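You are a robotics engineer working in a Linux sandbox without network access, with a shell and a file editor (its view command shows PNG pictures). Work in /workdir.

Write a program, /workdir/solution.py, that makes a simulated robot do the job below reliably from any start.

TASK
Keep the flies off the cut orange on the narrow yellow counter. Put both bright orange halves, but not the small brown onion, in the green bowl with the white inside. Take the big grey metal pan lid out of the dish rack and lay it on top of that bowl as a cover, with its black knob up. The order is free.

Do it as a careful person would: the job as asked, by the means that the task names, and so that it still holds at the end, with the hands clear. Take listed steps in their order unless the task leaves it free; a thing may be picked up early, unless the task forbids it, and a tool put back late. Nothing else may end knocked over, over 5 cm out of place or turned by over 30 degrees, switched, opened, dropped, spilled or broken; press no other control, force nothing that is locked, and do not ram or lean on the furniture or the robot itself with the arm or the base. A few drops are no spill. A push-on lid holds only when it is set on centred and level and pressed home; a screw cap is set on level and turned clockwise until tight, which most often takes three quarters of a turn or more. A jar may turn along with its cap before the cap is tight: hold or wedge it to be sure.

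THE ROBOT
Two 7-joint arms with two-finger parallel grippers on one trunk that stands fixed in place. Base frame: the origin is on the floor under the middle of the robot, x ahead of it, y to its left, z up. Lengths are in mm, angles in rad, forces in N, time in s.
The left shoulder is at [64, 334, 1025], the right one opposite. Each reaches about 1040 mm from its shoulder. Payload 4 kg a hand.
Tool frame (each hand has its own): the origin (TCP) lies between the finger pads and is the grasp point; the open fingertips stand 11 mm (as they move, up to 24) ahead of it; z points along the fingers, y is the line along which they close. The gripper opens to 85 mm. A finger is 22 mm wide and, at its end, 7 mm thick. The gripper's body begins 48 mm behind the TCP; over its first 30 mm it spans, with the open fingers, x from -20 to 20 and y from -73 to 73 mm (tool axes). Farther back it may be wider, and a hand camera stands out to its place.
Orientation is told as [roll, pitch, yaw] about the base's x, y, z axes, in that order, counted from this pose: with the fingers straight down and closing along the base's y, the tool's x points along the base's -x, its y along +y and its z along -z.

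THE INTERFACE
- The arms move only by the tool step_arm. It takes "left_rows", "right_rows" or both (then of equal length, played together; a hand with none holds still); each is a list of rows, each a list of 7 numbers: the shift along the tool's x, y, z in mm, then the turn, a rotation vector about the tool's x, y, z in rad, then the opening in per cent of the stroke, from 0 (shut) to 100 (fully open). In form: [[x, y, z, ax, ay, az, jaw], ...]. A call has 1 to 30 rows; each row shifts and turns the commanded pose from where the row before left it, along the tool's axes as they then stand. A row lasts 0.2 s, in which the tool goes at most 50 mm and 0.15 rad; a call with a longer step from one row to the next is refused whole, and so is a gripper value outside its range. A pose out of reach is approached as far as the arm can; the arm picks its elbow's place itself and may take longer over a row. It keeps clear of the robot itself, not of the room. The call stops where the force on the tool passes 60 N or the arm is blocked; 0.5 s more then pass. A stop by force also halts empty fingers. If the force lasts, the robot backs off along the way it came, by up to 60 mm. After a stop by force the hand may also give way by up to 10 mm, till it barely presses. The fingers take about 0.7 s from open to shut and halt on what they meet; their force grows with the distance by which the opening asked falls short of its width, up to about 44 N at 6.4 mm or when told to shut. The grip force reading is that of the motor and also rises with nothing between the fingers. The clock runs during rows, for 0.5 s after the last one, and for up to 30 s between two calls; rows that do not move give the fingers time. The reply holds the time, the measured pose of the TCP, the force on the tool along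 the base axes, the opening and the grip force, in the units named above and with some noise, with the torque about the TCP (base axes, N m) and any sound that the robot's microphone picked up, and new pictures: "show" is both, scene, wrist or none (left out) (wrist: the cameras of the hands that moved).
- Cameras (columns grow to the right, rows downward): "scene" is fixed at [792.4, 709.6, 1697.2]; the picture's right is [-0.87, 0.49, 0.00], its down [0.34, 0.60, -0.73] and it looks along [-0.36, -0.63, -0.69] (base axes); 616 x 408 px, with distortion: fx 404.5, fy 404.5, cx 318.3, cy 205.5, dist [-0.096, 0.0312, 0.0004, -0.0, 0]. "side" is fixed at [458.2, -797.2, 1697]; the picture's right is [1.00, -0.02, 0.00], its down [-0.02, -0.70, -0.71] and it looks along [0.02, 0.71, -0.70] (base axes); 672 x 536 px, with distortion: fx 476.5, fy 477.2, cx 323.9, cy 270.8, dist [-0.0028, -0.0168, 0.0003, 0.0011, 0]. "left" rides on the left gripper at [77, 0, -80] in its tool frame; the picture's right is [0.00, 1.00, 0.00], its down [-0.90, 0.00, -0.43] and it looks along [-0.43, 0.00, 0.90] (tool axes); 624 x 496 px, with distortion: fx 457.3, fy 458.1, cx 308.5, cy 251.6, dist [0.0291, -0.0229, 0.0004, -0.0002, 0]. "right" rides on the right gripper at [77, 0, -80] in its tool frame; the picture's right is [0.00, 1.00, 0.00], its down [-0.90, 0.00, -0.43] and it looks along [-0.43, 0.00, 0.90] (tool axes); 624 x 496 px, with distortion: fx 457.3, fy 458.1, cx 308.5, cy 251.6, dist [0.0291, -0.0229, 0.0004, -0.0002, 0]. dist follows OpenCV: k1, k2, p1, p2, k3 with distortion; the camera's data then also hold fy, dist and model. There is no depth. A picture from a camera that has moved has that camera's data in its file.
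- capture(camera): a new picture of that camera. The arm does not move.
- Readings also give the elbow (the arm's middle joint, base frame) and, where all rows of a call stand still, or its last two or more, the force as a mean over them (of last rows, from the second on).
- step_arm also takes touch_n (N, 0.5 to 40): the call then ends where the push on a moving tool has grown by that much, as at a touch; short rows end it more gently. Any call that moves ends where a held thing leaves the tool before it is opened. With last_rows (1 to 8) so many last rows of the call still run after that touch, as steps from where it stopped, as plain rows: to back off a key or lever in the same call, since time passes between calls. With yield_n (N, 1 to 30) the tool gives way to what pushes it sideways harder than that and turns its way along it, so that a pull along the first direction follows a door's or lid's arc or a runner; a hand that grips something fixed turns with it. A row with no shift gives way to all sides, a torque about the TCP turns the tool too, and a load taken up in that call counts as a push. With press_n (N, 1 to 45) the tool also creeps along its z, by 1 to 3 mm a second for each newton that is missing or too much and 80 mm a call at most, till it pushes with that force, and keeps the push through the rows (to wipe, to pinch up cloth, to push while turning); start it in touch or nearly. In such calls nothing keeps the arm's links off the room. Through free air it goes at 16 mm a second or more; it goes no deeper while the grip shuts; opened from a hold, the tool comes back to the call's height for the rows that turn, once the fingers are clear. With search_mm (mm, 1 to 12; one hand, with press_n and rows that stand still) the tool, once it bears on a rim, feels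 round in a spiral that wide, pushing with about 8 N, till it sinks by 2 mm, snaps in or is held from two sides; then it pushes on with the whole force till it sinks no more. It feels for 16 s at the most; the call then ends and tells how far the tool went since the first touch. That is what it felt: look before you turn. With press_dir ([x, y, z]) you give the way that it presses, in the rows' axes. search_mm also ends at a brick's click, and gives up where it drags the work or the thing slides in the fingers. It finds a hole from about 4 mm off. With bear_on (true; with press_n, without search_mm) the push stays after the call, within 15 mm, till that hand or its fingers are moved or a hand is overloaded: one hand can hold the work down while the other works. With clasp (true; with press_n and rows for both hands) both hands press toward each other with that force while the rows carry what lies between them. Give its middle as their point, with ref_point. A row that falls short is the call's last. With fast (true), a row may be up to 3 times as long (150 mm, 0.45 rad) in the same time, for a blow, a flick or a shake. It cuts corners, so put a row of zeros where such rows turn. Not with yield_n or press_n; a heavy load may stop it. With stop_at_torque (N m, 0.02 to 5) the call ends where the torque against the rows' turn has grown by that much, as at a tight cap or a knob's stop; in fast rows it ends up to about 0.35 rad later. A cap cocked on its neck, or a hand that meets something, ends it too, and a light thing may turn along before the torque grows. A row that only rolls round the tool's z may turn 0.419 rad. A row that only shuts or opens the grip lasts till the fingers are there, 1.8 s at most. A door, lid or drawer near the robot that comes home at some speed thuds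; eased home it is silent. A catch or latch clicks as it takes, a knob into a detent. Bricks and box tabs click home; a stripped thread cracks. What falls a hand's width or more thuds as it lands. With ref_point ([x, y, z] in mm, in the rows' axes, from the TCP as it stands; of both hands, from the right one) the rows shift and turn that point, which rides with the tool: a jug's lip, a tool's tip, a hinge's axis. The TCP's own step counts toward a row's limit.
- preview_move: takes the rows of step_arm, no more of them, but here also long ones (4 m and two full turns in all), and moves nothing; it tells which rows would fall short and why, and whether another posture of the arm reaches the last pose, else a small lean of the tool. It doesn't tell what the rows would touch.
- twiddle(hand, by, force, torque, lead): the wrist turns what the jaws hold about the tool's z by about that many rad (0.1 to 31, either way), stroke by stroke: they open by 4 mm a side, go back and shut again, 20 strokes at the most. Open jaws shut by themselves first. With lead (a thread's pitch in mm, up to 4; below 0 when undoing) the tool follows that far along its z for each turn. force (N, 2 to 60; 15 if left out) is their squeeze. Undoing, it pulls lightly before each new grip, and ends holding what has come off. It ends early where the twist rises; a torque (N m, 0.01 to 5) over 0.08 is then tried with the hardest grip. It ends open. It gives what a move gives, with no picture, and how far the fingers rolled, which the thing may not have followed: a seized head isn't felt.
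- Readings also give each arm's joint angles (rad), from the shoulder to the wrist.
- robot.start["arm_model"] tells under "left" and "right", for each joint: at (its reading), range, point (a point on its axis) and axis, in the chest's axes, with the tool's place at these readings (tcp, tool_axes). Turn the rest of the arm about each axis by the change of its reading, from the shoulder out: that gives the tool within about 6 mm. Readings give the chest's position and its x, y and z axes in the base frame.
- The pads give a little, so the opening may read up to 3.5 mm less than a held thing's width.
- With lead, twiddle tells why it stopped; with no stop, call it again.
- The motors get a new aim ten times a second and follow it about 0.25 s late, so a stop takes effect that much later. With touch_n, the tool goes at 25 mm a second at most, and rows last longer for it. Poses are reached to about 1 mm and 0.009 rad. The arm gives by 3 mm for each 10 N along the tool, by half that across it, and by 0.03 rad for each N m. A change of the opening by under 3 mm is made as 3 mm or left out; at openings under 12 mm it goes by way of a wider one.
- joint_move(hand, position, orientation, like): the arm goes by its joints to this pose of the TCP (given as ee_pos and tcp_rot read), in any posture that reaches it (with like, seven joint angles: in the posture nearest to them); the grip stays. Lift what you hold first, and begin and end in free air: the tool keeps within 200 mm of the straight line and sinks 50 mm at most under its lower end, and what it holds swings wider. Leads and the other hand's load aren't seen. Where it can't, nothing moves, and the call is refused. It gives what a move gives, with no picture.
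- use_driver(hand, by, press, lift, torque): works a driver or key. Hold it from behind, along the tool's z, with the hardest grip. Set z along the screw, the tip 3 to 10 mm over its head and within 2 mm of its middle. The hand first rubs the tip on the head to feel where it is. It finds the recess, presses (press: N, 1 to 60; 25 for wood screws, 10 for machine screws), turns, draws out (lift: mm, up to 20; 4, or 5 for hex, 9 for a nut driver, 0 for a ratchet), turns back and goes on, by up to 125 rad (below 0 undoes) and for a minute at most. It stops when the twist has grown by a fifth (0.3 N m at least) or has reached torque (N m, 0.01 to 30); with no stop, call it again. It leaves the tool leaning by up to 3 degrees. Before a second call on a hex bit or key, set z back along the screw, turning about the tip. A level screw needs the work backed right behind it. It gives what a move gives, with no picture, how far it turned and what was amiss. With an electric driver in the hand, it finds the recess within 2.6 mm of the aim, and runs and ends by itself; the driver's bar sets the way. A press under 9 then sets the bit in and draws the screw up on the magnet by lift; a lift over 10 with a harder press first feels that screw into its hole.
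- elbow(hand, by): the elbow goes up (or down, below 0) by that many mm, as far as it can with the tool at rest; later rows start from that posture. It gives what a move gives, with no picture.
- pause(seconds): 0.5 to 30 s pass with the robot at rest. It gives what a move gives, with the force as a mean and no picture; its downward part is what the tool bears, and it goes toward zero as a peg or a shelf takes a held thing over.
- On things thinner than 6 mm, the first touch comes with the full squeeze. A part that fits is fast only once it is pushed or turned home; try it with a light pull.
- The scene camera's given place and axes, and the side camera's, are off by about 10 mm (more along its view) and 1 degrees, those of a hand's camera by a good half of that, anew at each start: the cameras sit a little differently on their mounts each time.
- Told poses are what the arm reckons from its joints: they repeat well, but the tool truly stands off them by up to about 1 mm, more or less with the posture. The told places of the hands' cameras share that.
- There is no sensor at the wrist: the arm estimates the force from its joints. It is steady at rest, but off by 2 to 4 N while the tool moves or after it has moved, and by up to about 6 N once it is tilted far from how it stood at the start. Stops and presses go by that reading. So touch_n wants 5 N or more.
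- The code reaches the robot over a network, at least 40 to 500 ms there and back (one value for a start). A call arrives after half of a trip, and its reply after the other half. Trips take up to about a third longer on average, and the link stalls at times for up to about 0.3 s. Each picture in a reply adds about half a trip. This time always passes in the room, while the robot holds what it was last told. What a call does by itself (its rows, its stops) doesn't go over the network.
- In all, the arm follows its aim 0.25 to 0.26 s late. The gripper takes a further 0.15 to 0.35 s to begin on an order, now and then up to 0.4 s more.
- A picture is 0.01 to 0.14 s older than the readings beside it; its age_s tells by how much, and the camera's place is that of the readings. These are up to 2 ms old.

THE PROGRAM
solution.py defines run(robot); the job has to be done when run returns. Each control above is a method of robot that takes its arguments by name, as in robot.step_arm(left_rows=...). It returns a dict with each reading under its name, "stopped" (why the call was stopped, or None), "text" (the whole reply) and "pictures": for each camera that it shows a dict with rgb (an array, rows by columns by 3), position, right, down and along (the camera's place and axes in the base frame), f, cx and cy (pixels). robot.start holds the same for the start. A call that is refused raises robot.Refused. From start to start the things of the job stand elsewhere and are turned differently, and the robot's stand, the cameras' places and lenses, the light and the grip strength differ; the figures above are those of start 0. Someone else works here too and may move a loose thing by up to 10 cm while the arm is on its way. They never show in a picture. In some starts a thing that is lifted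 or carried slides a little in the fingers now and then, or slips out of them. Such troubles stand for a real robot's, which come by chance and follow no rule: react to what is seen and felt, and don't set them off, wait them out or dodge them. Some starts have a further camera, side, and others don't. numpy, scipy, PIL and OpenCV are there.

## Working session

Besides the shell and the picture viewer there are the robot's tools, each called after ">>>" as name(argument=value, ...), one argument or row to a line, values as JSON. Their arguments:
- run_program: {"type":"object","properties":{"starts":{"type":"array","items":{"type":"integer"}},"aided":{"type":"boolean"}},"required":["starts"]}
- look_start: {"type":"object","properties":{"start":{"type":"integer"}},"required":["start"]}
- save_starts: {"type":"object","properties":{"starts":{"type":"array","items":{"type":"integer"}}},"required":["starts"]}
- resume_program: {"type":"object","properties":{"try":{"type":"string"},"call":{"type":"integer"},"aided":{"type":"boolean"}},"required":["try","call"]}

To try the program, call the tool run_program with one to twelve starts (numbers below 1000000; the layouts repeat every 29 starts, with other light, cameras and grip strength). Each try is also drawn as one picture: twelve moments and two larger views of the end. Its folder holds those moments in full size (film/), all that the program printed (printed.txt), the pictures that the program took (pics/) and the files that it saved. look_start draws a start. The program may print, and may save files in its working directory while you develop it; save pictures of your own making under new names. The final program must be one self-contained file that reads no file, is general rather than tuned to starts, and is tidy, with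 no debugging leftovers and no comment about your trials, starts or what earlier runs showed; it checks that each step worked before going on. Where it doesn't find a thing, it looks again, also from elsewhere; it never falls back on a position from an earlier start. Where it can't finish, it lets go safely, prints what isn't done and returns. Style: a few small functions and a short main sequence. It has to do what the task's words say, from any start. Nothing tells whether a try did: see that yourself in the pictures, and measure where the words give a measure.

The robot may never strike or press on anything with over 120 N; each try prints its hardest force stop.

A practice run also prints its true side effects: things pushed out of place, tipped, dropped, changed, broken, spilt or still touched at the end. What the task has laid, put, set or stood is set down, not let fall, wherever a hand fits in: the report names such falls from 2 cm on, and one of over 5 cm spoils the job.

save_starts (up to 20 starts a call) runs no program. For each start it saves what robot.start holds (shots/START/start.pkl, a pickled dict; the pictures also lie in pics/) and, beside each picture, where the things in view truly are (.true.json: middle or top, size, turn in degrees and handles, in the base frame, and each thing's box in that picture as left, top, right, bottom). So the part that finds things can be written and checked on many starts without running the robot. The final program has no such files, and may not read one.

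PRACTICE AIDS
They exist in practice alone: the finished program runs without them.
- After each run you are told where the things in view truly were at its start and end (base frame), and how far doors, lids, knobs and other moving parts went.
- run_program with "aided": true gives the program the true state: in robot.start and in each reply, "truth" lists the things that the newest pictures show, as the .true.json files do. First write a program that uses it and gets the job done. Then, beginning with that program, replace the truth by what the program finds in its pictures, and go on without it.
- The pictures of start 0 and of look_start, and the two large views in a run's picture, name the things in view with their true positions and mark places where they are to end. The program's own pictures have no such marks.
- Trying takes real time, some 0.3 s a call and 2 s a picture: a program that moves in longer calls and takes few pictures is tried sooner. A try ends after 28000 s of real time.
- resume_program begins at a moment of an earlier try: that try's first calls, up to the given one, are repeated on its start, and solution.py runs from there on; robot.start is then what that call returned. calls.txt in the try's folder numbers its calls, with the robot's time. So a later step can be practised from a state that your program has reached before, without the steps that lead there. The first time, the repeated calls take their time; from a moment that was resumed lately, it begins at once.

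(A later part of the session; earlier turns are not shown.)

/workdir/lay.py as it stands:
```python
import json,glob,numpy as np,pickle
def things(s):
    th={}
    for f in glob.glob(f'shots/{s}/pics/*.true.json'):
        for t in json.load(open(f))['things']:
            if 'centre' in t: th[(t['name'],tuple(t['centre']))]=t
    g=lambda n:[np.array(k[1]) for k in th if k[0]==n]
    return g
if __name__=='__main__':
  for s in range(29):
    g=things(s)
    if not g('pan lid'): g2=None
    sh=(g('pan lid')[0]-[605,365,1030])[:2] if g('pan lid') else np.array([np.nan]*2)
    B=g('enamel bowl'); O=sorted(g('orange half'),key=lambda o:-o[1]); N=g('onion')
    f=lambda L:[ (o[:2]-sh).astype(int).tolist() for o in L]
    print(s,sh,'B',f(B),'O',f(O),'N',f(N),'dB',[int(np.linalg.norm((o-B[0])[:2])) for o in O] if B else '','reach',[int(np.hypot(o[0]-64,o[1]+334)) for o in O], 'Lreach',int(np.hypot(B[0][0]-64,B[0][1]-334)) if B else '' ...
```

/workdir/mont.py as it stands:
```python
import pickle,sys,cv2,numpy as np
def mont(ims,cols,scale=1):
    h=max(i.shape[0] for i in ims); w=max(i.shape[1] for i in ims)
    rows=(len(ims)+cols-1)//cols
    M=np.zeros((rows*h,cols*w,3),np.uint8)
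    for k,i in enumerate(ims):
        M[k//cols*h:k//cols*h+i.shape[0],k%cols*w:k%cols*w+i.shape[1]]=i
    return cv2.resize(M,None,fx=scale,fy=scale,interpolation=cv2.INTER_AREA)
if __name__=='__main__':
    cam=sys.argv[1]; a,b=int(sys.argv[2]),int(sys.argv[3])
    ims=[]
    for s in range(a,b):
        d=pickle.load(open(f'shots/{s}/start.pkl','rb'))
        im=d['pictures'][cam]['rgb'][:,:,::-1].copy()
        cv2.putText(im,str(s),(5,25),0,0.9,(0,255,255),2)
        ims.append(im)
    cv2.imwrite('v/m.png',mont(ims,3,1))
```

```bash
cd /workdir; ls; ls src; wc -l src/*; cat src/a_head.py; cat src/b_vision.py
```

```text
base.py
cal.py
dump.py
kin.py
lay.py
log.txt
mont.py
mp.py
opt.py
opt2.py
pics
runs
shots
solution.py
src
start0
t1.py
t2.py
t3.py
t4.py
tv.py
v
a_head.py
aided1.py
b_vision.py
motion.py
   65 src/a_head.py
  120 src/aided1.py
  243 src/b_vision.py
  133 src/motion.py
  561 total
"""Turn both orange halves cut side up, nest them in the green bowl and cover it with the pan lid.

Two halves lying on their cut faces stand higher than the bowl's rim, so each is turned over first.
Lengths are in mm, angles in degrees, places in the base frame.
"""
from collections import namedtuple

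import cv2
import numpy as np
from scipy.ndimage import gaussian_filter, map_coordinates, maximum_filter
from scipy.optimize import least_squares
from scipy.spatial.transform import Rotation

COUNTER = 895.0
RIM = COUNTER + 61.0
BOWL_R, BOWL_WHITE_R = 75.0, 71.5
HALF_R, FLESH_R = 37.0, 33.0
ONION_R, ONION_HEIGHT = 28.0, 52.0
KNOB_R, KNOB_HEIGHT = 14.0, 40.0
OPEN = 85.0
UP = np.array([0.0, 0.0, 1.0])
SHOULDER = {"left": np.array([64.0, 334.0, 1025.0]), "right": np.array([64.0, -334.0, 1025.0])}

# A half's centre is that of its cut face, and its axis points from there to the top of its dome.
Fruit = namedtuple("Fruit", "kind centre axis seen")


class Trouble(Exception):
    """A step did not work."""


def turned(pitch, yaw, roll=0.0):
    return Rotation.from_euler("xyz", [roll, pitch, yaw], degrees=True).as_matrix() @ np.diag([-1.0, 1.0, -1.0])


def heading(degrees):
    return np.array([np.cos(np.radians(degrees)), np.sin(np.radians(degrees)), 0.0])


def bearing(vector):
    return float(np.degrees(np.arctan2(vector[1], vector[0])))


def unit(vectors):
    return vectors / np.linalg.norm(vectors, axis=-1, keepdims=True)


def at_height(point, z):
    return np.array([point[0], point[1], z])


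def apart(p, q):
    return float(np.hypot(p[0] - q[0], p[1] - q[1]))


def tilt(half):
    """0 when it lies on its cut face, 180 when that face is up."""
    return float(np.degrees(np.arccos(np.clip(half.axis[2], -1, 1))))


def tip_ahead(width):
    """How far the fingertips stand ahead of the TCP at this opening."""
    return np.sqrt(57.15 ** 2 - (width / 2 - 4.9) ** 2) - 32


# ---------------------------------------------------------------- seeing

class View:
    """A hand camera's picture. mount is the camera's true shift (tool axes) and roll."""

    def __init__(self, picture, tcp, tool, width, mount=np.zeros(4)):
        self.picture, self.tcp, self.tool, self.width = picture, tcp, tool, width
        self.rgb = picture["rgb"].astype(np.float32)
        self.origin = np.array(picture["position"], float) + tool @ mount[:3]
        self.axes = (np.column_stack([picture[name] for name in ("right", "down", "along")])
                     @ Rotation.from_rotvec([0, 0, mount[3]]).as_matrix())
        self.focal = np.array([picture["f"], picture.get("fy", picture["f"])], float)
        self.middle = np.array([picture["cx"], picture["cy"]], float)
        self.dist = np.array(picture.get("dist", np.zeros(5)), float)

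    def mounted(self, mount):
        return View(self.picture, self.tcp, self.tool, self.width, mount)

    def project(self, points):
        local = (points - self.origin) @ self.axes
        flat = local[..., :2] / np.maximum(local[..., 2:], 1.0)
        r2 = np.minimum((flat ** 2).sum(-1, keepdims=True), 1.2)
        k1, k2, p1, p2, k3 = self.dist
        skew = np.array([p2, p1])
        bent = flat * (1 + k1 * r2 + k2 * r2 ** 2 + k3 * r2 ** 3 + 2 * np.clip(flat, -1, 1) @ skew[:, None]) + r2 * skew
        return bent * self.focal + self.middle

    def rays(self, pixels):
        flat = ((np.reshape(pixels, (-1, 1, 2)) - self.middle) / self.focal).astype(float)
        flat = cv2.undistortPoints(flat, np.eye(3), self.dist)[:, 0]
        return unit(np.column_stack([flat, np.ones(len(flat))]) @ self.axes.T)

    def on_level(self, pixels, z):
        rays = self.rays(pixels)
        return self.origin + rays * (z - self.origin[2]) / np.minimum(rays[:, 2:], -1e-3)

    def unhidden(self):
        """The pixels that the fingers leave free."""
        free = np.zeros(self.rgb.shape[:2], np.uint8)
        free[3:-3, 3:-3] = 1
        inner, tip = self.width / 2 - 1.5, tip_ahead(self.width) + 1.5
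        corners = np.array([(x, inner + y, z) for x, y, z in (
            (12.5, 0, tip), (-12.5, 0, tip), (12.5, 10, tip), (15, 22, tip - 18), (20, 36, -48), (-20, -8, -48))])
        for side in (-1, 1):
            pixels = self.project(self.tcp + corners * [1, side, 1] @ self.tool.T)
            cv2.fillConvexPoly(free, cv2.convexHull(np.round(pixels).astype(np.int32)), 0)
        return free

    def from_above(self, z):
        """The level z as a map of 1 mm cells, rows along x: colours, where it is seen, its first corner."""
        corner = np.array([350.0, round(self.tcp[1]) - 400.0, z])
        x, y = np.mgrid[0:500, 0:800]
        pixels = self.project(corner + np.dstack([x, y, 0 * x])).astype(np.float32)
        return (cv2.remap(self.rgb, pixels, None, cv2.INTER_LINEAR),
                cv2.remap(self.unhidden(), pixels, None, cv2.INTER_NEAREST), corner)


def finger_edges(view):
    """Pixels on the outline of the open fingers, and the outward normals there."""
    points, ways = [], []
    for side in (-1, 1):
        for start, end, count in (((11, 5, 7.3), (11, 0.5, 7.3), 10), ((7, -0.8, 8.1), (-5, -0.8, 8.1), 10),
                                  ((-8.8, -0.8, 3), (-8.8, -0.8, -14), 12), ((11, 6.9, 0), (11, 6.9, 5), 4)):
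            line = (np.linspace(start, end, count) + [0, view.width / 2, 0]) * [1, side, 1]
            points += list(view.tcp + line @ view.tool.T)
            ways += [view.tool @ unit(line[0] - line[-1]) * side] * count
    pixels = view.project(np.array(points))
    along = unit(view.project(np.array(points) + 0.1 * np.array(ways)) - pixels)
    return pixels, along[:, ::-1] * [1, -1]


def find_mount(views):
    """How the camera truly sits on the hand, from where the open fingers show in its pictures."""
    grey = gaussian_filter(np.max([view.rgb.mean(2) for view in views], 0), 1.0)

    def contrast(pixels, normals, image):
        outside, inside = (map_coordinates(image, np.moveaxis(pixels + k * normals, -1, 0)[::-1], order=1, mode="nearest")
                           for k in (0.5, -0.5))
        return outside - inside

    def misfit(mount):
        return ((finger_edges(views[0].mounted(mount))[0] - found) * normals).sum(1) * sharp

    found, normals = finger_edges(views[0])
    shifts = np.mgrid[-70:71, -70:71].reshape(2, -1).T
    fingers = np.split(np.arange(len(found)), 2)
    fits = [np.clip(contrast(found[finger] + shifts[:, None], 4 * normals[finger], np.log(grey + 20)), -0.4, 0.4)
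            .sum(1).reshape(141, 141) for finger in fingers]
    for finger, fit, other in zip(fingers, fits, fits[::-1]):
        found[finger] += shifts[(fit + maximum_filter(other.max(0), 25)).argmax()]
    sharp = 1
    mount = least_squares(misfit, np.zeros(4)).x
    for reach in (5, 3):
        pixels, normals = finger_edges(views[0].mounted(mount))
        steps = np.arange(-reach, reach + 0.1, 0.25)[:, None]
        strength = contrast(pixels[:, None] + normals[:, None] * steps, normals[:, None], grey)
        found, sharp = pixels + normals * steps[strength.argmax(1)], strength.max(1) > 4
        mount = least_squares(misfit, mount, loss="cauchy", f_scale=0.7).x
    print('      mount',np.round(mount[:3],1),np.degrees(mount[3]).round(2),sharp.sum(),(np.abs(misfit(mount))[sharp]<1).sum()) if DEBUG else 0
    return mount


def find_counter(view, bowl):
    """The x of the yellow top's front edge and of the dark rail at its back."""
    colours, seen, corner = view.from_above(COUNTER)
    seen[:, max(int(bowl[1] - corner[1]), 0):] = 0
    rows = np.array([np.median(row[ok > 0], 0) if ok.sum() > 60 else [1, 1, 1] for row, ok in zip(colours, seen)])
    yellow = rows[:, 1] - rows[:, 2]
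    start = int(bowl[0] - corner[0])
    bare = np.flatnonzero(yellow < 0.45 * np.median(yellow[start - 40:start + 40]))
    return corner[0] + bare[bare < start].max(initial=0), corner[0] + bare[bare > start].min(initial=499)


def find_bowl(view):
    """The middle of the circle where the white inside meets the green rim, or None."""
    colours, seen, corner = view.from_above(RIM)
    red, green, blue = cv2.GaussianBlur(colours, (0, 0), 0.8).transpose(2, 0, 1) + 15
    seen = cv2.erode(seen, np.ones((7, 7), np.uint8))
    greenish = cv2.dilate(np.clip(np.log(green / np.maximum(red, blue)) / 0.12, 0, 1), np.ones((5, 5), np.uint8))
    slope = np.dstack(np.gradient(np.log(red)))
    slope *= (greenish * seen / np.maximum(np.linalg.norm(slope, axis=2), 0.08))[..., None]
    cells = np.dstack(np.mgrid[-78:79, -78:79]).astype(np.float32)
    radius = np.linalg.norm(cells, axis=2)
    ring = np.exp(-((radius - BOWL_WHITE_R) / 2) ** 2) / np.maximum(radius, 1)
    votes = sum(cv2.filter2D(slope[..., k], -1, -ring * cells[..., k], borderType=cv2.BORDER_CONSTANT) for k in (0, 1))
    middle = np.array(np.unravel_index(votes.argmax(), votes.shape), float)
    spokes = np.array([heading(angle)[:2] for angle in range(0, 360, 3)])
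    radii = BOWL_WHITE_R + np.arange(-5, 5.1, 0.25)
    cells = (middle + spokes[:, None] * radii[:, None]).transpose(2, 0, 1)
    drop = -np.gradient(map_coordinates(red, cells, order=1, mode="nearest"), 0.25, axis=1)
    on_rim = -sum(map_coordinates(slope[..., k], cells, order=1) * spokes[:, k:k + 1] for k in (0, 1)).min(1) > 0.7
    print('      bowl',on_rim.sum(),middle+corner[:2]) if DEBUG else 0
    if on_rim.sum() < 30:
        return None
    rim = (middle + spokes * radii[drop.argmax(1), None])[on_rim]
    fit = least_squares(lambda c: np.linalg.norm(rim - c, axis=1) - BOWL_WHITE_R, middle, loss="cauchy")
    print('        ',np.median(fit.fun).round(2),np.median(np.abs(fit.fun)).round(2)) if DEBUG else 0
    if (np.abs(fit.fun) < 2).sum() < 30:
        return None
    return corner + np.append(fit.x, 0)


def filled(mask, least):
    mask = cv2.morphologyEx(mask.astype(np.uint8), cv2.MORPH_OPEN, np.ones((3, 3), np.uint8))
    outlines = cv2.findContours(mask, cv2.RETR_EXTERNAL, cv2.CHAIN_APPROX_NONE)[0]
    return cv2.drawContours(0 * mask, [o for o in outlines if cv2.contourArea(o) > least], -1, 1, -1)


def tangents(view, mask):
    """The rays along a mask's outline, and the outward normals of the planes that touch it there."""
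    down, right = np.gradient(cv2.GaussianBlur(mask.astype(np.float32), (0, 0), 2.5))
    border = mask - cv2.erode(mask, cv2.getStructuringElement(cv2.MORPH_CROSS, (3, 3)))
    v, u = np.nonzero(border * view.unhidden() * (np.hypot(down, right) > 0.08))
    if not len(u):
        return np.zeros((0, 3)), np.zeros((0, 3))
    outward = -unit(np.column_stack([right[v, u], down[v, u]]))
    pixels = np.column_stack([u, v]) + 0.5 * outward
    rays = view.rays(pixels)
    return rays, unit(np.cross(view.rays(pixels + outward[:, ::-1] * [-1, 1]), rays))


def extent(normals, axis, radius, dome=True):
    """How far a half ball, or only its flat face, reaches from its centre along these directions."""
    lean = normals @ axis
    return radius * np.sqrt(1.000001 - (np.minimum(lean, 0) if dome else lean) ** 2)


def fit_fruit(view, pixel, peel, flesh, in_bowl):
    """The onion or the posed half that best explains the outlines around this pixel."""
    start = view.on_level(pixel, COUNTER + 25)[0]
    scale = view.focal[0] / np.linalg.norm(start - view.origin)

    def near(rays, normals):
        offset = start - view.origin
        aside = np.linalg.norm(np.cross(rays, offset), axis=1)
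        keep = (aside < 1.7 * HALF_R) & (normals @ offset < -0.5 * aside)
        return normals[keep]

    def pose(kind, x):
        if kind == "onion":
            return at_height(x, COUNTER + ONION_HEIGHT / 2), UP
        if kind == "dome up":
            return at_height(x, COUNTER + 1), UP
        axis = Rotation.from_rotvec([x[2], x[3], 0]).apply(-UP)
        return at_height(x, COUNTER + x[4]), axis

    def misfit(x, kind):
        centre, axis = pose(kind, x)
        reach = ONION_R if kind == "onion" else extent(outer, axis, HALF_R)
        gaps = [outer @ (centre - view.origin) + reach]
        if kind == "free":
            gaps.append(inner @ (centre - view.origin) + extent(inner, axis, FLESH_R, dome=False))
            gaps.append([(x[4] - 46) / 10] if in_bowl else np.full(50, x[4] - extent(-UP, axis, HALF_R)))
        else:
            gaps.append(np.full(len(inner), 2.0))
        return np.concatenate(gaps)

    outer, inner = near(*peel), near(*flesh)
    if len(outer) < 60 * scale:
        return None
    leans = [(0, 0)] + [heading(angle)[:2] * lean for angle in range(0, 360, 90) for lean in (0.5, 1.3)]
    guesses = [("onion", start[:2]), ("dome up", start[:2])] + [("free", [*start[:2], *lean, 40]) for lean in leans]
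    fits = [(least_squares(misfit, x, args=(kind,), loss="cauchy", f_scale=0.8, max_nfev=40), kind) for kind, x in guesses]
    print('      fruit',np.round(start),len(outer),len(inner),[(k[0],round(f.cost/len(outer),2)) for f,k in fits[:2]],round(min(f.cost for f,k in fits[2:])/len(outer),2)) if DEBUG else 0
    fit, kind = min(fits, key=lambda pair: pair[0].cost + (0.12 * len(outer) if pair[1] == "free" else 0))
    centre, axis = pose(kind, fit.x)
    seen = (np.abs(fit.fun[:len(outer)]) < 2).sum() / (5.6 * scale * (ONION_R if kind == "onion" else HALF_R))
    return Fruit("onion" if kind == "onion" else "half", centre, axis, seen)


def find_fruit(view, bowl, edges):
    """The onion and the orange halves on the counter or in the bowl, as far as this view shows them."""
    red, green, blue = cv2.GaussianBlur(view.rgb, (0, 0), 0.8).transpose(2, 0, 1)
    hue = (green - blue) / np.maximum(red - blue, 1)
    rich = (blue < 0.3 * red) & (red > 35)
    body = filled(rich & (hue < 0.66) | rich & (blue < 0.17 * red) & (hue < 0.82), 300)
    if not body.any():
        return []
    peel_hue = np.percentile(hue[rich & (body > 0)], 5)
    cut = filled((cv2.erode(body, np.ones((3, 3), np.uint8)) > 0) & (hue > peel_hue + 0.13) & (blue < 0.25 * red), 200)
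    peel, flesh = tangents(view, body), tangents(view, cut)
    found = []
    depth = cv2.distanceTransform(body, cv2.DIST_L2, 5)
    while depth.max() > 10:
        v, u = np.unravel_index(depth.argmax(), depth.shape)
        cv2.circle(depth, (int(u), int(v)), int(1.6 * depth.max()), 0, -1)
        spot = view.on_level((u, v), COUNTER + 30)[0]
        if edges[0] - 10 < spot[0] < edges[1] + 10:
            fruit = fit_fruit(view, (u, v), peel, flesh, bowl is not None and apart(spot, bowl) < BOWL_R)
            if fruit and fruit.seen > 0.35:
                found = merged(found, [fruit], 20)
    return found


def merged(known, new, within):
    """Both lists as one; of two sightings of the same thing the fuller one is kept."""
    kept = []
    for fruit in sorted(known + new, key=lambda f: -f.seen):
        if all(apart(fruit.centre, other.centre) > within for other in kept):
            kept.append(fruit)
    return kept
```

```bash
cd /workdir; cat src/motion.py; cat src/aided1.py; cat tv.py
```

```text
import numpy as np
import cv2
from scipy.ndimage import gaussian_filter, map_coordinates
from scipy.optimize import least_squares
from scipy.spatial.transform import Rotation

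COUNTER = 895.0
COUNTER_DEPTH = 250.0
HALF_R = 37.0
ONION_R = 29.0
BOWL_R, RIM = 74.0, COUNTER + 61.0
KNOB_ON_BOWL = RIM + 40.0
OPEN, HOLD = 85.0, 64.0
UP = np.array([0.0, 0.0, 1.0])
SHOULDER = {"left": np.array([64.0, 334.0, 1025.0]), "right": np.array([64.0, -334.0, 1025.0])}
HAND = np.array([(x, s * y, z, r) for s in (-1, 1) for x, y, z, r in (
    (-6, 46, 6, 6), (6, 46, 6, 6), (0, 50, -8, 11), (0, 55, -24, 14), (0, 58, -48, 18), (0, 25, -68, 24),
    (58, 28, -135, 22))] + [(80, 0, -88, 17), (-47, 0, -85, 16), (-47, 0, -110, 16)]
    + [(0, 0, z, 42) for z in range(-110, -320, -40)], float)


class Trouble(Exception):
    """A step did not work; it may be tried again."""


def turned(pitch, yaw, roll=0.0):
    return Rotation.from_euler("xyz", [roll, pitch, yaw], degrees=True).as_matrix() @ np.diag([-1.0, 1.0, -1.0])


def heading(degrees):
    return np.array([np.cos(np.radians(degrees)), np.sin(np.radians(degrees)), 0.0])


def bearing(v):
    return np.degrees(np.arctan2(v[1], v[0]))


def at_height(p, z):
    return np.array([p[0], p[1], z])


def apart(p, q):
    return np.hypot(p[0] - q[0], p[1] - q[1])


def tip_ahead(width):
    return np.sqrt(57.15 ** 2 - (width / 2 - 4.9) ** 2) - 32


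class Arm:
    def __init__(self, robot, hand):
        self.robot, self.hand, self.jaws = robot, hand, OPEN
        self.sense = 1 if hand == "right" else -1
        self.read(robot.start)

    def read(self, reply):
        self.reply = reply
        self.pos = np.array(reply[self.hand + "_ee_pos"], float)
        roll, pitch, yaw = np.degrees(reply[self.hand + "_tcp_rot"])
        self.rot = turned(pitch, yaw, roll)
        self.width = reply[self.hand + "_width"]
        self.squeeze = reply[self.hand + "_grip_force"]
        wrist = np.degrees(reply[self.hand + "_joint angles"][6])
        self.pitch, self.yaw = pitch, self.unwound(self.pos, yaw, wrist)
        return reply

    def unwound(self, pos, yaw, wrist=0.0):
        middle = bearing(pos - SHOULDER[self.hand]) + self.sense * (wrist - 180)
        return middle + (yaw - middle + 180) % 360 - 180

    def rows(self, poses, step, turn):
        rows, pos, rot, angles = [], self.pos, self.rot, np.array([self.pitch, self.yaw])
        for goal, pitch, yaw in poses:
            shift, swing = goal - pos, np.array([pitch, self.unwound(goal, yaw)]) - angles
            n = int(max(1, np.ceil(np.linalg.norm(shift) / step), np.ceil(np.linalg.norm(swing) / turn)))
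            for _ in range(n):
                angles = angles + swing / n
                new = turned(*angles)
                twist = Rotation.from_matrix(rot.T @ new).as_rotvec()
                rows.append([*map(float, rot.T @ shift / n), *map(float, twist), self.jaws / OPEN * 100])
                rot = new
            pos = goal
        return rows

    def can_reach(self, *poses):
        reply = self.robot.preview_move(**{self.hand + "_rows": self.rows(poses, 300, 35)})
        short = reply.get(self.hand + " hand would fall short")
        if short: print('preview',[(np.round(p).tolist(),a,round(b)) for p,a,b in poses],str(short)[:200])
        return not short

    def move(self, goal, pitch=None, yaw=None, step=35, **options):
        pose = (goal, self.pitch if pitch is None else pitch, self.yaw if yaw is None else yaw)
        rows = self.rows([pose], step, 7)
        for i in range(0, len(rows), 30):
            r = self.read(self.robot.step_arm(**{self.hand + "_rows": rows[i:i + 30]}, **options))
            if r["stopped"]:
                break
        print(' ',self.hand,'move',np.round(goal),round(pose[1]),round(pose[2]),'err',np.round(self.pos-goal,1),round(np.degrees(Rotation.from_matrix(self.rot.T@turned(*pose[1:])).magnitude()),1),(r['stopped'] or '')[:80],'F',r[self.hand+'_wrist_force'],'w',self.width,self.squeeze,'q',np.round(r[self.hand+'_joint angles'],1).tolist(),'t',r['clock'])
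        return r["stopped"]

    def set_jaws(self, width):
        self.jaws = width
        self.read(self.robot.step_arm(**{self.hand + "_rows": [[0, 0, 0, 0, 0, 0, width / OPEN * 100]] * 3}))
        print(' ',self.hand,'jaws',width,self.width,self.squeeze,self.reply[self.hand+'_wrist_force'],self.reply['stopped'])

    def home(self):
        side = -self.sense
        self.read(self.robot.joint_move(hand=self.hand, position=[400.0, side * 334.0, 1200.0],
                                        orientation=[0.0, 0.0, side * 0.6], like=[0, 0.1, 0, 1.3, 0, 1.8, 2.55]))
        print(' ',self.hand,'home',self.pos,self.yaw,self.reply[self.hand+'_joint angles'],self.reply['stopped'])


def clearance(pose, obstacles, wall):
    pos, pitch, yaw = pose
    balls = pos + HAND[:, :3] @ turned(pitch, yaw).T
    gaps = wall - balls[:, 0]
    for (x, y, top), radius in obstacles:
        aside = np.hypot(balls[:, 0] - x, balls[:, 1] - y) - radius
        gaps = np.minimum(gaps, np.hypot(np.maximum(aside, 0), np.maximum(balls[:, 2] - top, 0)))
    return (gaps - HAND[:, 3]).min()


def best_pose(arm, options, obstacles, wall, hover=90):
    """options: (pose, cost)"""
    def score(option):
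        (pos, pitch, yaw), cost = option
        wrist = arm.unwound(pos, yaw) - arm.unwound(pos, bearing(pos - SHOULDER[arm.hand]) + 180)
        return min(clearance(option[0], obstacles, wall), 20) - cost - max(abs(wrist) - 150, 0)
    for pose, cost in sorted(options, key=score, reverse=True)[:25]:
        if arm.can_reach((pose[0] + hover * UP, *pose[1:]), pose):
            print(' plan',np.round(pose[0]),pose[1:],'clear',round(clearance(pose,obstacles,wall),1),'cost',round(cost,1))
            return pose
    raise Trouble("no pose in reach")
import pickle
_log=open('log.txt','w')
def print(*a):
    _log.write(' '.join(map(str,a))+'\n'); _log.flush()
_n=[0]
def snap(arm,tag,cam=None):
    r=arm.robot.capture(camera=cam or arm.hand); _n[0]+=1
    pickle.dump(dict(r,width=arm.width,tcp=arm.pos,rot=arm.rot),open(f'p{_n[0]:02d}_{tag}.pkl','wb'))
    return r['truth']
def show(T,B=None):
    print('     T',' | '.join(f"{t['name'][:4]} {(np.array(t['centre'])-(0 if B is None else np.r_[B[:2],895])).astype(int).tolist()} t{t['tilt']} top{t['foot_top_z'][1]-895:.0f}" for t in sorted(T,key=lambda t:t['name']) if t['name'] in('orange half','enamel bowl','pan lid','onion')))
def get(T,n): return [t for t in T if t['name']==n]
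def view_pose(arm,target,height=300,turn=-35):
    yaw=bearing(target-SHOULDER[arm.hand])+turn*arm.sense
    pos=at_height(target,COUNTER+height)-heading(yaw)*((height+80)*.33-77)
    return pos,0,yaw
def survey(arm):
    seen={}
    for y in (-150,-400,-650):
        arm.move(*view_pose(arm,np.array([570,y,0.]),280)); T=snap(arm,'survey')
        for t in T:
            if 'centre' in t: seen[t['name'],tuple(t['centre'])]=t
    show(list(seen.values()))
    return list(seen.values())
def obstacles_of(T,but=None):
    rad={'orange half':37,'onion':29,'enamel bowl':75}
    return [((*t['centre'][:2],t['foot_top_z'][1]),rad[t['name']]) for t in T if t['name'] in rad and t is not but]
def nearest(T,p,n='orange half'): return min(get(T,n),key=lambda t:apart(t['centre'],p))
def update(T,new,t):
    u=nearest(new,t['centre'],t['name']); moved=apart(u['centre'],t['centre']); t.update(u); return moved
def turn_over(arm,T,t,wall):
    obs=obstacles_of(T,t); GAM=32
    while True:
        c=at_height(t['centre'],COUNTER); opts=[]
        for yaw in range(0,360,10):
            R=turned(-GAM,yaw); opts.append(((c+heading(yaw)*-2-R@[11,0,tip_ahead(67)],-GAM,yaw),abs((yaw-bearing(c-SHOULDER['right'])+50+180)%360-180)/20))
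        pos,pitch,yaw=best_pose(arm,opts,obs,wall)
        arm.jaws=OPEN; arm.move(pos+90*UP,pitch,yaw)
        if update(T,snap(arm,'pre'),t)<6: break
    c0=c; c=at_height(t['centre'],COUNTER); pos=pos+c-c0
    arm.move(pos+30*UP,pitch,yaw,step=20); arm.move(pos,pitch,yaw,step=8); arm.set_jaws(HOLD)
    inhand=arm.rot.T@(c-arm.pos)
    arm.move(pos+60*UP,pitch,yaw,step=15)
    opts=[]; TH=65
    for y in c[1]+np.arange(-300,301,25):
        for yaw in (60,90,120,240,270,300):
            rest=np.array([wall-COUNTER_DEPTH/2-5,y,COUNTER+HALF_R+2]); face=rest-heading(yaw)*50
            room=min(apart(q,o)-r-HALF_R for o,r in obs for q in (rest,face))
            opts.append(((face-turned(TH,yaw)@inhand,TH,yaw),apart(rest,c)/30+max(30-room,0)+abs(arm.unwound(face,yaw)-arm.yaw)/40))
    pos,pitch,yaw=best_pose(arm,opts,obs,wall,40)
    arm.move(pos+45*UP,pitch,yaw,step=20); show(snap(arm,'held'))
    arm.move(pos,pitch,yaw,step=8); show(arm.reply['truth'])
    arm.set_jaws(OPEN); show(arm.reply['truth'])
    back=-arm.rot[:,2]
    arm.move(pos+back*30+10*UP,step=6); show(arm.reply['truth'])
    arm.move(pos+back*50+80*UP,step=20); show(arm.reply['truth'])
    rest=at_height(pos+turned(pitch,yaw)@inhand+heading(yaw)*50,COUNTER); print('rest',rest)
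    arm.move(*view_pose(arm,rest,170))
    new=snap(arm,'flipped'); show(new); t.update(nearest(new,rest))
def carry(arm,T,t,wall,first):
    obs=obstacles_of(T,t); depth=tip_ahead(67)-14
    while True:
        c=at_height(t['centre'],COUNTER+38+depth)
        opts=[((c,0,yaw),abs(arm.unwound(c,yaw)-arm.yaw)/30) for yaw in range(0,360,10)]
        pos,pitch,yaw=best_pose(arm,opts,obs,wall)
        arm.jaws=OPEN; arm.move(pos+90*UP,pitch,yaw)
        if update(T,snap(arm,'pre2'),t)<6: break
    pos=at_height(t['centre'],pos[2])
    arm.move(pos+25*UP,pitch,yaw,step=20); arm.move(pos,pitch,yaw,step=8); arm.set_jaws(HOLD)
    arm.move(pos+75*UP,pitch,yaw,step=15)
    b=get(T,'enamel bowl')[0]
    while True:
        B=np.array(b['centre'])
        if first is None:
            opts=[((at_height(B+heading(yaw)*25,COUNTER+46+depth),0,yaw),abs(arm.unwound(B,yaw)-arm.yaw)/30) for yaw in range(0,360,10)]
        else:
            a=bearing(B-first['centre'])
            opts=[((at_height(B+heading(a)*31,COUNTER+57+depth),0,yaw),k) for k,yaw in ((0,a),(10,a+180))]
        pos,pitch,yaw=best_pose(arm,opts,[],wall,60)
        arm.move(at_height(pos,RIM+58),pitch,yaw,step=25); new=snap(arm,'over'); show(new,B)
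        if first is not None: update(T,new,first)
        if update(T,new,b)<4: break
    for z in (30,20,10,5,0):
        arm.move(pos+z*UP,pitch,yaw,step=15 if z==30 else 5); show(arm.reply['truth'],B)
    arm.set_jaws(77); show(arm.reply['truth'],B)
    arm.move(pos+70*UP,step=15); show(arm.reply['truth'],B)
    arm.jaws=OPEN; arm.move(*view_pose(arm,B,190))
    new=snap(arm,'in'); show(new,B); t.update(nearest(new,pos)); update(T,new,b)
    if first is not None: update(T,new,first)
def cover(left,right,B):
    right.move(np.array([B[0]-130,B[1]-230,1090.]),-15,55); snap(right,'watch')
    left.read(right.reply)
    left.move(np.array([400,420,1150.]),-40,25); T=snap(left,'rack'); show(T)
    K=np.array(get(T,'pan lid')[0]['handles'][0]); off=np.array([0,0,-14.5])
    G=turned(-40,0); pos=K+G@off
    print('left unwound',left.unwound(pos,0),left.yaw)
    left.can_reach((pos-G[:,2]*90,-40,0),(pos,-40,0))
    left.move(pos-G[:,2]*90,-40,0); snap(left,'knob1')
    left.jaws=50; left.move(pos-G[:,2]*35,-40,0,step=20); snap(left,'knob2')
    left.move(pos,-40,0,step=8,touch_n=8); left.set_jaws(0)
    left.move(pos+[-5,0,20],step=5); left.move(pos+[-40,0,150],step=20); show(left.reply['truth'])
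    left.move(pos+[-100,-30,165],step=20); show(left.reply['truth'])
    yaw=bearing(B-SHOULDER['left'])+180; o=turned(45,yaw)@off
    left.move(np.array([pos[0]-90,250,1200.]),45,yaw,step=20); show(left.reply['truth'])
    left.move(at_height(B,1130)+o,45,yaw,step=25); show(snap(right,'hover'),B)
    left.move(at_height(B,1025)+o,45,yaw,step=15); show(left.reply['truth'],B)
    left.move(at_height(B,985)+o,45,yaw,step=3,touch_n=8); show(left.reply['truth'],B); print('knob z',(left.pos-o)[2])
    left.set_jaws(55); show(left.reply['truth'],B)
    left.move(left.pos-left.rot[:,2]*90,step=20); show(snap(left,'end'),B); snap(right,'end')
def run(robot):
    left,right=Arm(robot,'left'),Arm(robot,'right')
    left.move(np.array([400,334,1200.]),0,35); snap(left,'cal'); right.read(left.reply); right.home()
    T=survey(right)
    wall=get(robot.start['truth'],'dish soap bottle'); wall=wall[0]['centre'][0]-30 if wall else 705
    first=None
    for t in sorted(get(T,'orange half'),key=lambda t:-t['centre'][1]):
        for i in range(3):
            if t['tilt']<90: turn_over(right,T,t,wall)
        carry(right,T,t,wall,first); first=t
    cover(left,right,np.array(get(T,'enamel bowl')[0]['centre']))
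import pickle,sys,time,glob
DEBUG=0
exec(open('src/a_head.py').read()+open('src/b_vision.py').read())
from lay import things
def startview(s,h='right'):
    d=pickle.load(open(f'shots/{s}/start.pkl','rb')); r,p,y=np.degrees(d[h+'_tcp_rot'])
    return View(d['pictures'][h],np.array(d[h+'_ee_pos']),turned(p,y,r),d[h+'_width'])
def runview(f):
    d=pickle.load(open(f,'rb')); return View(list(d['pictures'].values())[0],d['tcp'],d['rot'],d['width']),d.get('truth',[])
if __name__=='__main__':
  EB=[];EO=[];MM=[]
  for s in range(40):
    g=things(s); v=startview(s); t0=time.time(); m=find_mount([v]); v=v.mounted(m); MM.append(m)
    b=find_bowl(v); B=g('enamel bowl'); sh=g('pan lid')[0][0]-605
    e=find_counter(v,b) if b is not None else (455+sh,690+sh)
    out=[]
    for f in find_fruit(v,b,e):
        T=[(n,o) for n in('orange half','onion') for o in g(n)]; n,o=min(T,key=lambda t:apart(t[1],f.centre))
        ok=(n=='onion')==(f.kind=='onion') and tilt(f)<20
        out.append(f"{f.kind[0]}{'' if ok else '!!!t%d'%tilt(f)} {np.round((f.centre-o)[:2],1)} {f.seen:.2f}")
        if ok and f.seen>.8 and n!='onion': EO.append((f.centre-o)[:2])
    if b is not None: EB.append((b-B[0])[:2])
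    print(s,'B',None if b is None else np.round((b-B[0])[:2],1),np.array(e)-sh,*out,round(time.time()-t0,1))
  print(np.mean(EB,0),np.std(EB,0),np.mean(EO,0),np.std(EO,0),np.mean(MM,0),np.std(MM,0))
```

```bash
cd /workdir; cat lay.py mp.py; ls runs; ls runs/014_start15; ls runs/011_start0; ls runs/004*; python3 lay.py | head -40
```

```text
import json,glob,numpy as np,pickle
def things(s):
    th={}
    for f in glob.glob(f'shots/{s}/pics/*.true.json'):
        for t in json.load(open(f))['things']:
            if 'centre' in t: th[(t['name'],tuple(t['centre']))]=t
    g=lambda n:[np.array(k[1]) for k in th if k[0]==n]
    return g
if __name__=='__main__':
  for s in range(29):
    g=things(s)
    if not g('pan lid'): g2=None
    sh=(g('pan lid')[0]-[605,365,1030])[:2] if g('pan lid') else np.array([np.nan]*2)
    B=g('enamel bowl'); O=sorted(g('orange half'),key=lambda o:-o[1]); N=g('onion')
    f=lambda L:[ (o[:2]-sh).astype(int).tolist() for o in L]
    print(s,sh,'B',f(B),'O',f(O),'N',f(N),'dB',[int(np.linalg.norm((o-B[0])[:2])) for o in O] if B else '','reach',[int(np.hypot(o[0]-64,o[1]+334)) for o in O], 'Lreach',int(np.hypot(B[0][0]-64,B[0][1]-334)) if B else '')
import sys,pickle,cv2
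from mont import mont
d=sys.argv[1]; cols=int(sys.argv[2]); sc=float(sys.argv[3])
ims=[]
for n in sys.argv[4:]:
    if n.endswith('.png') or n.endswith('.jpg'): im=cv2.imread(f'{d}/{n}')
    else: im=list(pickle.load(open(f'{d}/{n}.pkl','rb'))['pictures'].values())[0]['rgb'][:,:,::-1].copy()
    cv2.putText(im,n[-20:],(5,20),0,0.6,(0,255,255),2); ims.append(im)
cv2.imwrite('v/m.png',mont(ims,cols,sc))
003_start0
004_start0
005_start0
006_start0
006_start11
006_start2
007_start0
008_start0
009_start0
010_start0
011_start0
012_start0
013_start0
014_start15
calls.txt
film
film.png
log.txt
p01_cal.pkl
p02_survey.pkl
p03_survey.pkl
p04_survey.pkl
p05_pre.pkl
p06_held.pkl
p07_flipped.pkl
p08_pre.pkl
p09_held.pkl
p10_flipped.pkl
p11_pre2.pkl
p12_over.pkl
p13_in.pkl
p14_pre.pkl
p15_held.pkl
p16_flipped.pkl
p17_pre.pkl
p18_held.pkl
p19_flipped.pkl
p20_pre2.pkl
p21_over.pkl
p22_in.pkl
p23_watch.pkl
p24_rack.pkl
p25_knob1.pkl
p26_knob2.pkl
p27_hover.pkl
p28_end.pkl
p29_end.pkl
pics
printed.txt
solution.py
a0.pkl
a3.pkl
b.pkl
calls.txt
film
film.png
log.txt
m0.pkl
pics
printed.txt
s12.pkl
s7.pkl
s8.pkl
solution.py
a0.pkl
a1.pkl
a10.pkl
a11.pkl
a12.pkl
a2.pkl
a3.pkl
a4.pkl
a5.pkl
a6.pkl
a7.pkl
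a8.pkl
a9.pkl
calls.txt
film
film.png
pics
printed.txt
s12.pkl
s5.pkl
s7.pkl
s9.pkl
solution.py
0 [0. 0.] B [[564, -142]] O [[600, -339], [580, -461]] N [] dB [200, 319] reach [536, 531] Lreach 690
1 [0. 0.] B [[569, -256]] O [[629, -582], [513, -618]] N [] dB [331, 366] reach [617, 531] Lreach 776
2 [  0. 100.] B [[587, -174]] O [[617, -433], [628, -621]] N [[563, -736]] dB [260, 448] reach [553, 594] Lreach 663
3 [ 0. 50.] B [[547, -238]] O [[541, -474], [544, -684]] N [] dB [236, 446] reach [485, 566] Lreach 711
4 [ 0. 50.] B [[570, -143]] O [[513, -287], [517, -434]] N [] dB [154, 295] reach [459, 455] Lreach 662
5 [ 0. 50.] B [[593, -307]] O [[513, -513], [494, -645]] N [] dB [220, 352] reach [467, 503] Lreach 793
6 [  0. 150.] B [[563, -124]] O [[529, -381], [589, -566]] N [] dB [259, 442] reach [476, 531] Lreach 586
7 [50. 50.] B [[529, -223]] O [[618, -510], [539, -856]] N [] dB [300, 633] reach [617, 705] Lreach 722
8 [0. 0.] B [[530, -145]] O [[626, -473], [497, -522]] N [[563, -731]] dB [341, 378] reach [578, 472] Lreach 668
9 [ 50. 100.] B [[557, -186]] O [[600, -390], [539, -789]] N [] dB [208, 603] reach [587, 633] Lreach 686
10 [  0. 100.] B [[564, -201]] O [[498, -381], [559, -514]] N [] dB [191, 313] reach [437, 501] Lreach 662
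11 [0. 0.] B [[561, -105]] O [[613, -278], [583, -461]] N [] dB [180, 356] reach [551, 534] Lreach 663
12 [0. 0.] B [[542, -129]] O [[525, -426], [584, -579]] N [] dB [297, 451] reach [470, 574] Lreach 665
13 [50.  0.] B [[543, -183]] O [[548, -375], [594, -516]] N [] dB [192, 336] reach [535, 607] Lreach 739
14 [50. 50.] B [[572, -141]] O [[641, -434], [545, -488]] N [[563, -659]] dB [301, 348] reach [628, 541] Lreach 701
15 [50. 50.] B [[580, -155]] O [[542, -412], [641, -500]] N [[563, -560]] dB [259, 350] reach [528, 637] Lreach 716
16 [50. 50.] B [[560, -156]] O [[580, -416], [515, -551]] N [] dB [260, 397] reach [566, 528] Lreach 701
17 [50. 50.] B [[551, -290]] O [[630, -544], [498, -637]] N [] dB [266, 351] reach [636, 546] Lreach 786
18 [0. 0.] B [[538, -147]] O [[524, -431], [506, -619]] N [] dB [284, 473] reach [470, 525] Lreach 675
19 [ 0. 50.] B [[561, -155]] O [[565, -334], [598, -465]] N [] dB [179, 312] reach [503, 540] Lreach 663
20 [ 50. 100.] B [[537, -223]] O [[632, -417], [600, -552]] N [] dB [216, 334] reach [618, 597] Lreach 694
21 [  0. 100.] B [[563, -145]] O [[526, -492], [510, -651]] N [] dB [348, 508] reach [465, 495] Lreach 626
22 [0. 0.] B [[536, -139]] O [[527, -690], [631, -696]] N [] dB [551, 565] reach [584, 672] Lreach 668
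23 [0. 0.] B [[535, -214]] O [[568, -350], [503, -550]] N [] dB [139, 337] reach [504, 489] Lreach 722
24 [0. 0.] B [[556, -116]] O [[506, -455], [627, -583]] N [] dB [342, 472] reach [458, 615] Lreach 666
25 [ 0. 50.] B [[557, -134]] O [[550, -305], [596, -424]] N [] dB [171, 292] reach [492, 533] Lreach 646
26 [0. 0.] B [[583, -356]] O [[551, -536], [534, -731]] N [] dB [182, 378] reach [527, 615] Lreach 863
27 [ 0. 50.] B [[558, -162]] O [[506, -333], [610, -464]] N [[563, -600]] dB [178, 306] reach [444, 551] Lreach 665
28 [ 50. 100.] B [[537, -425]] O [[500, -574], [643, -650]] N [] dB [153, 248] reach [505, 665] Lreach 841
```

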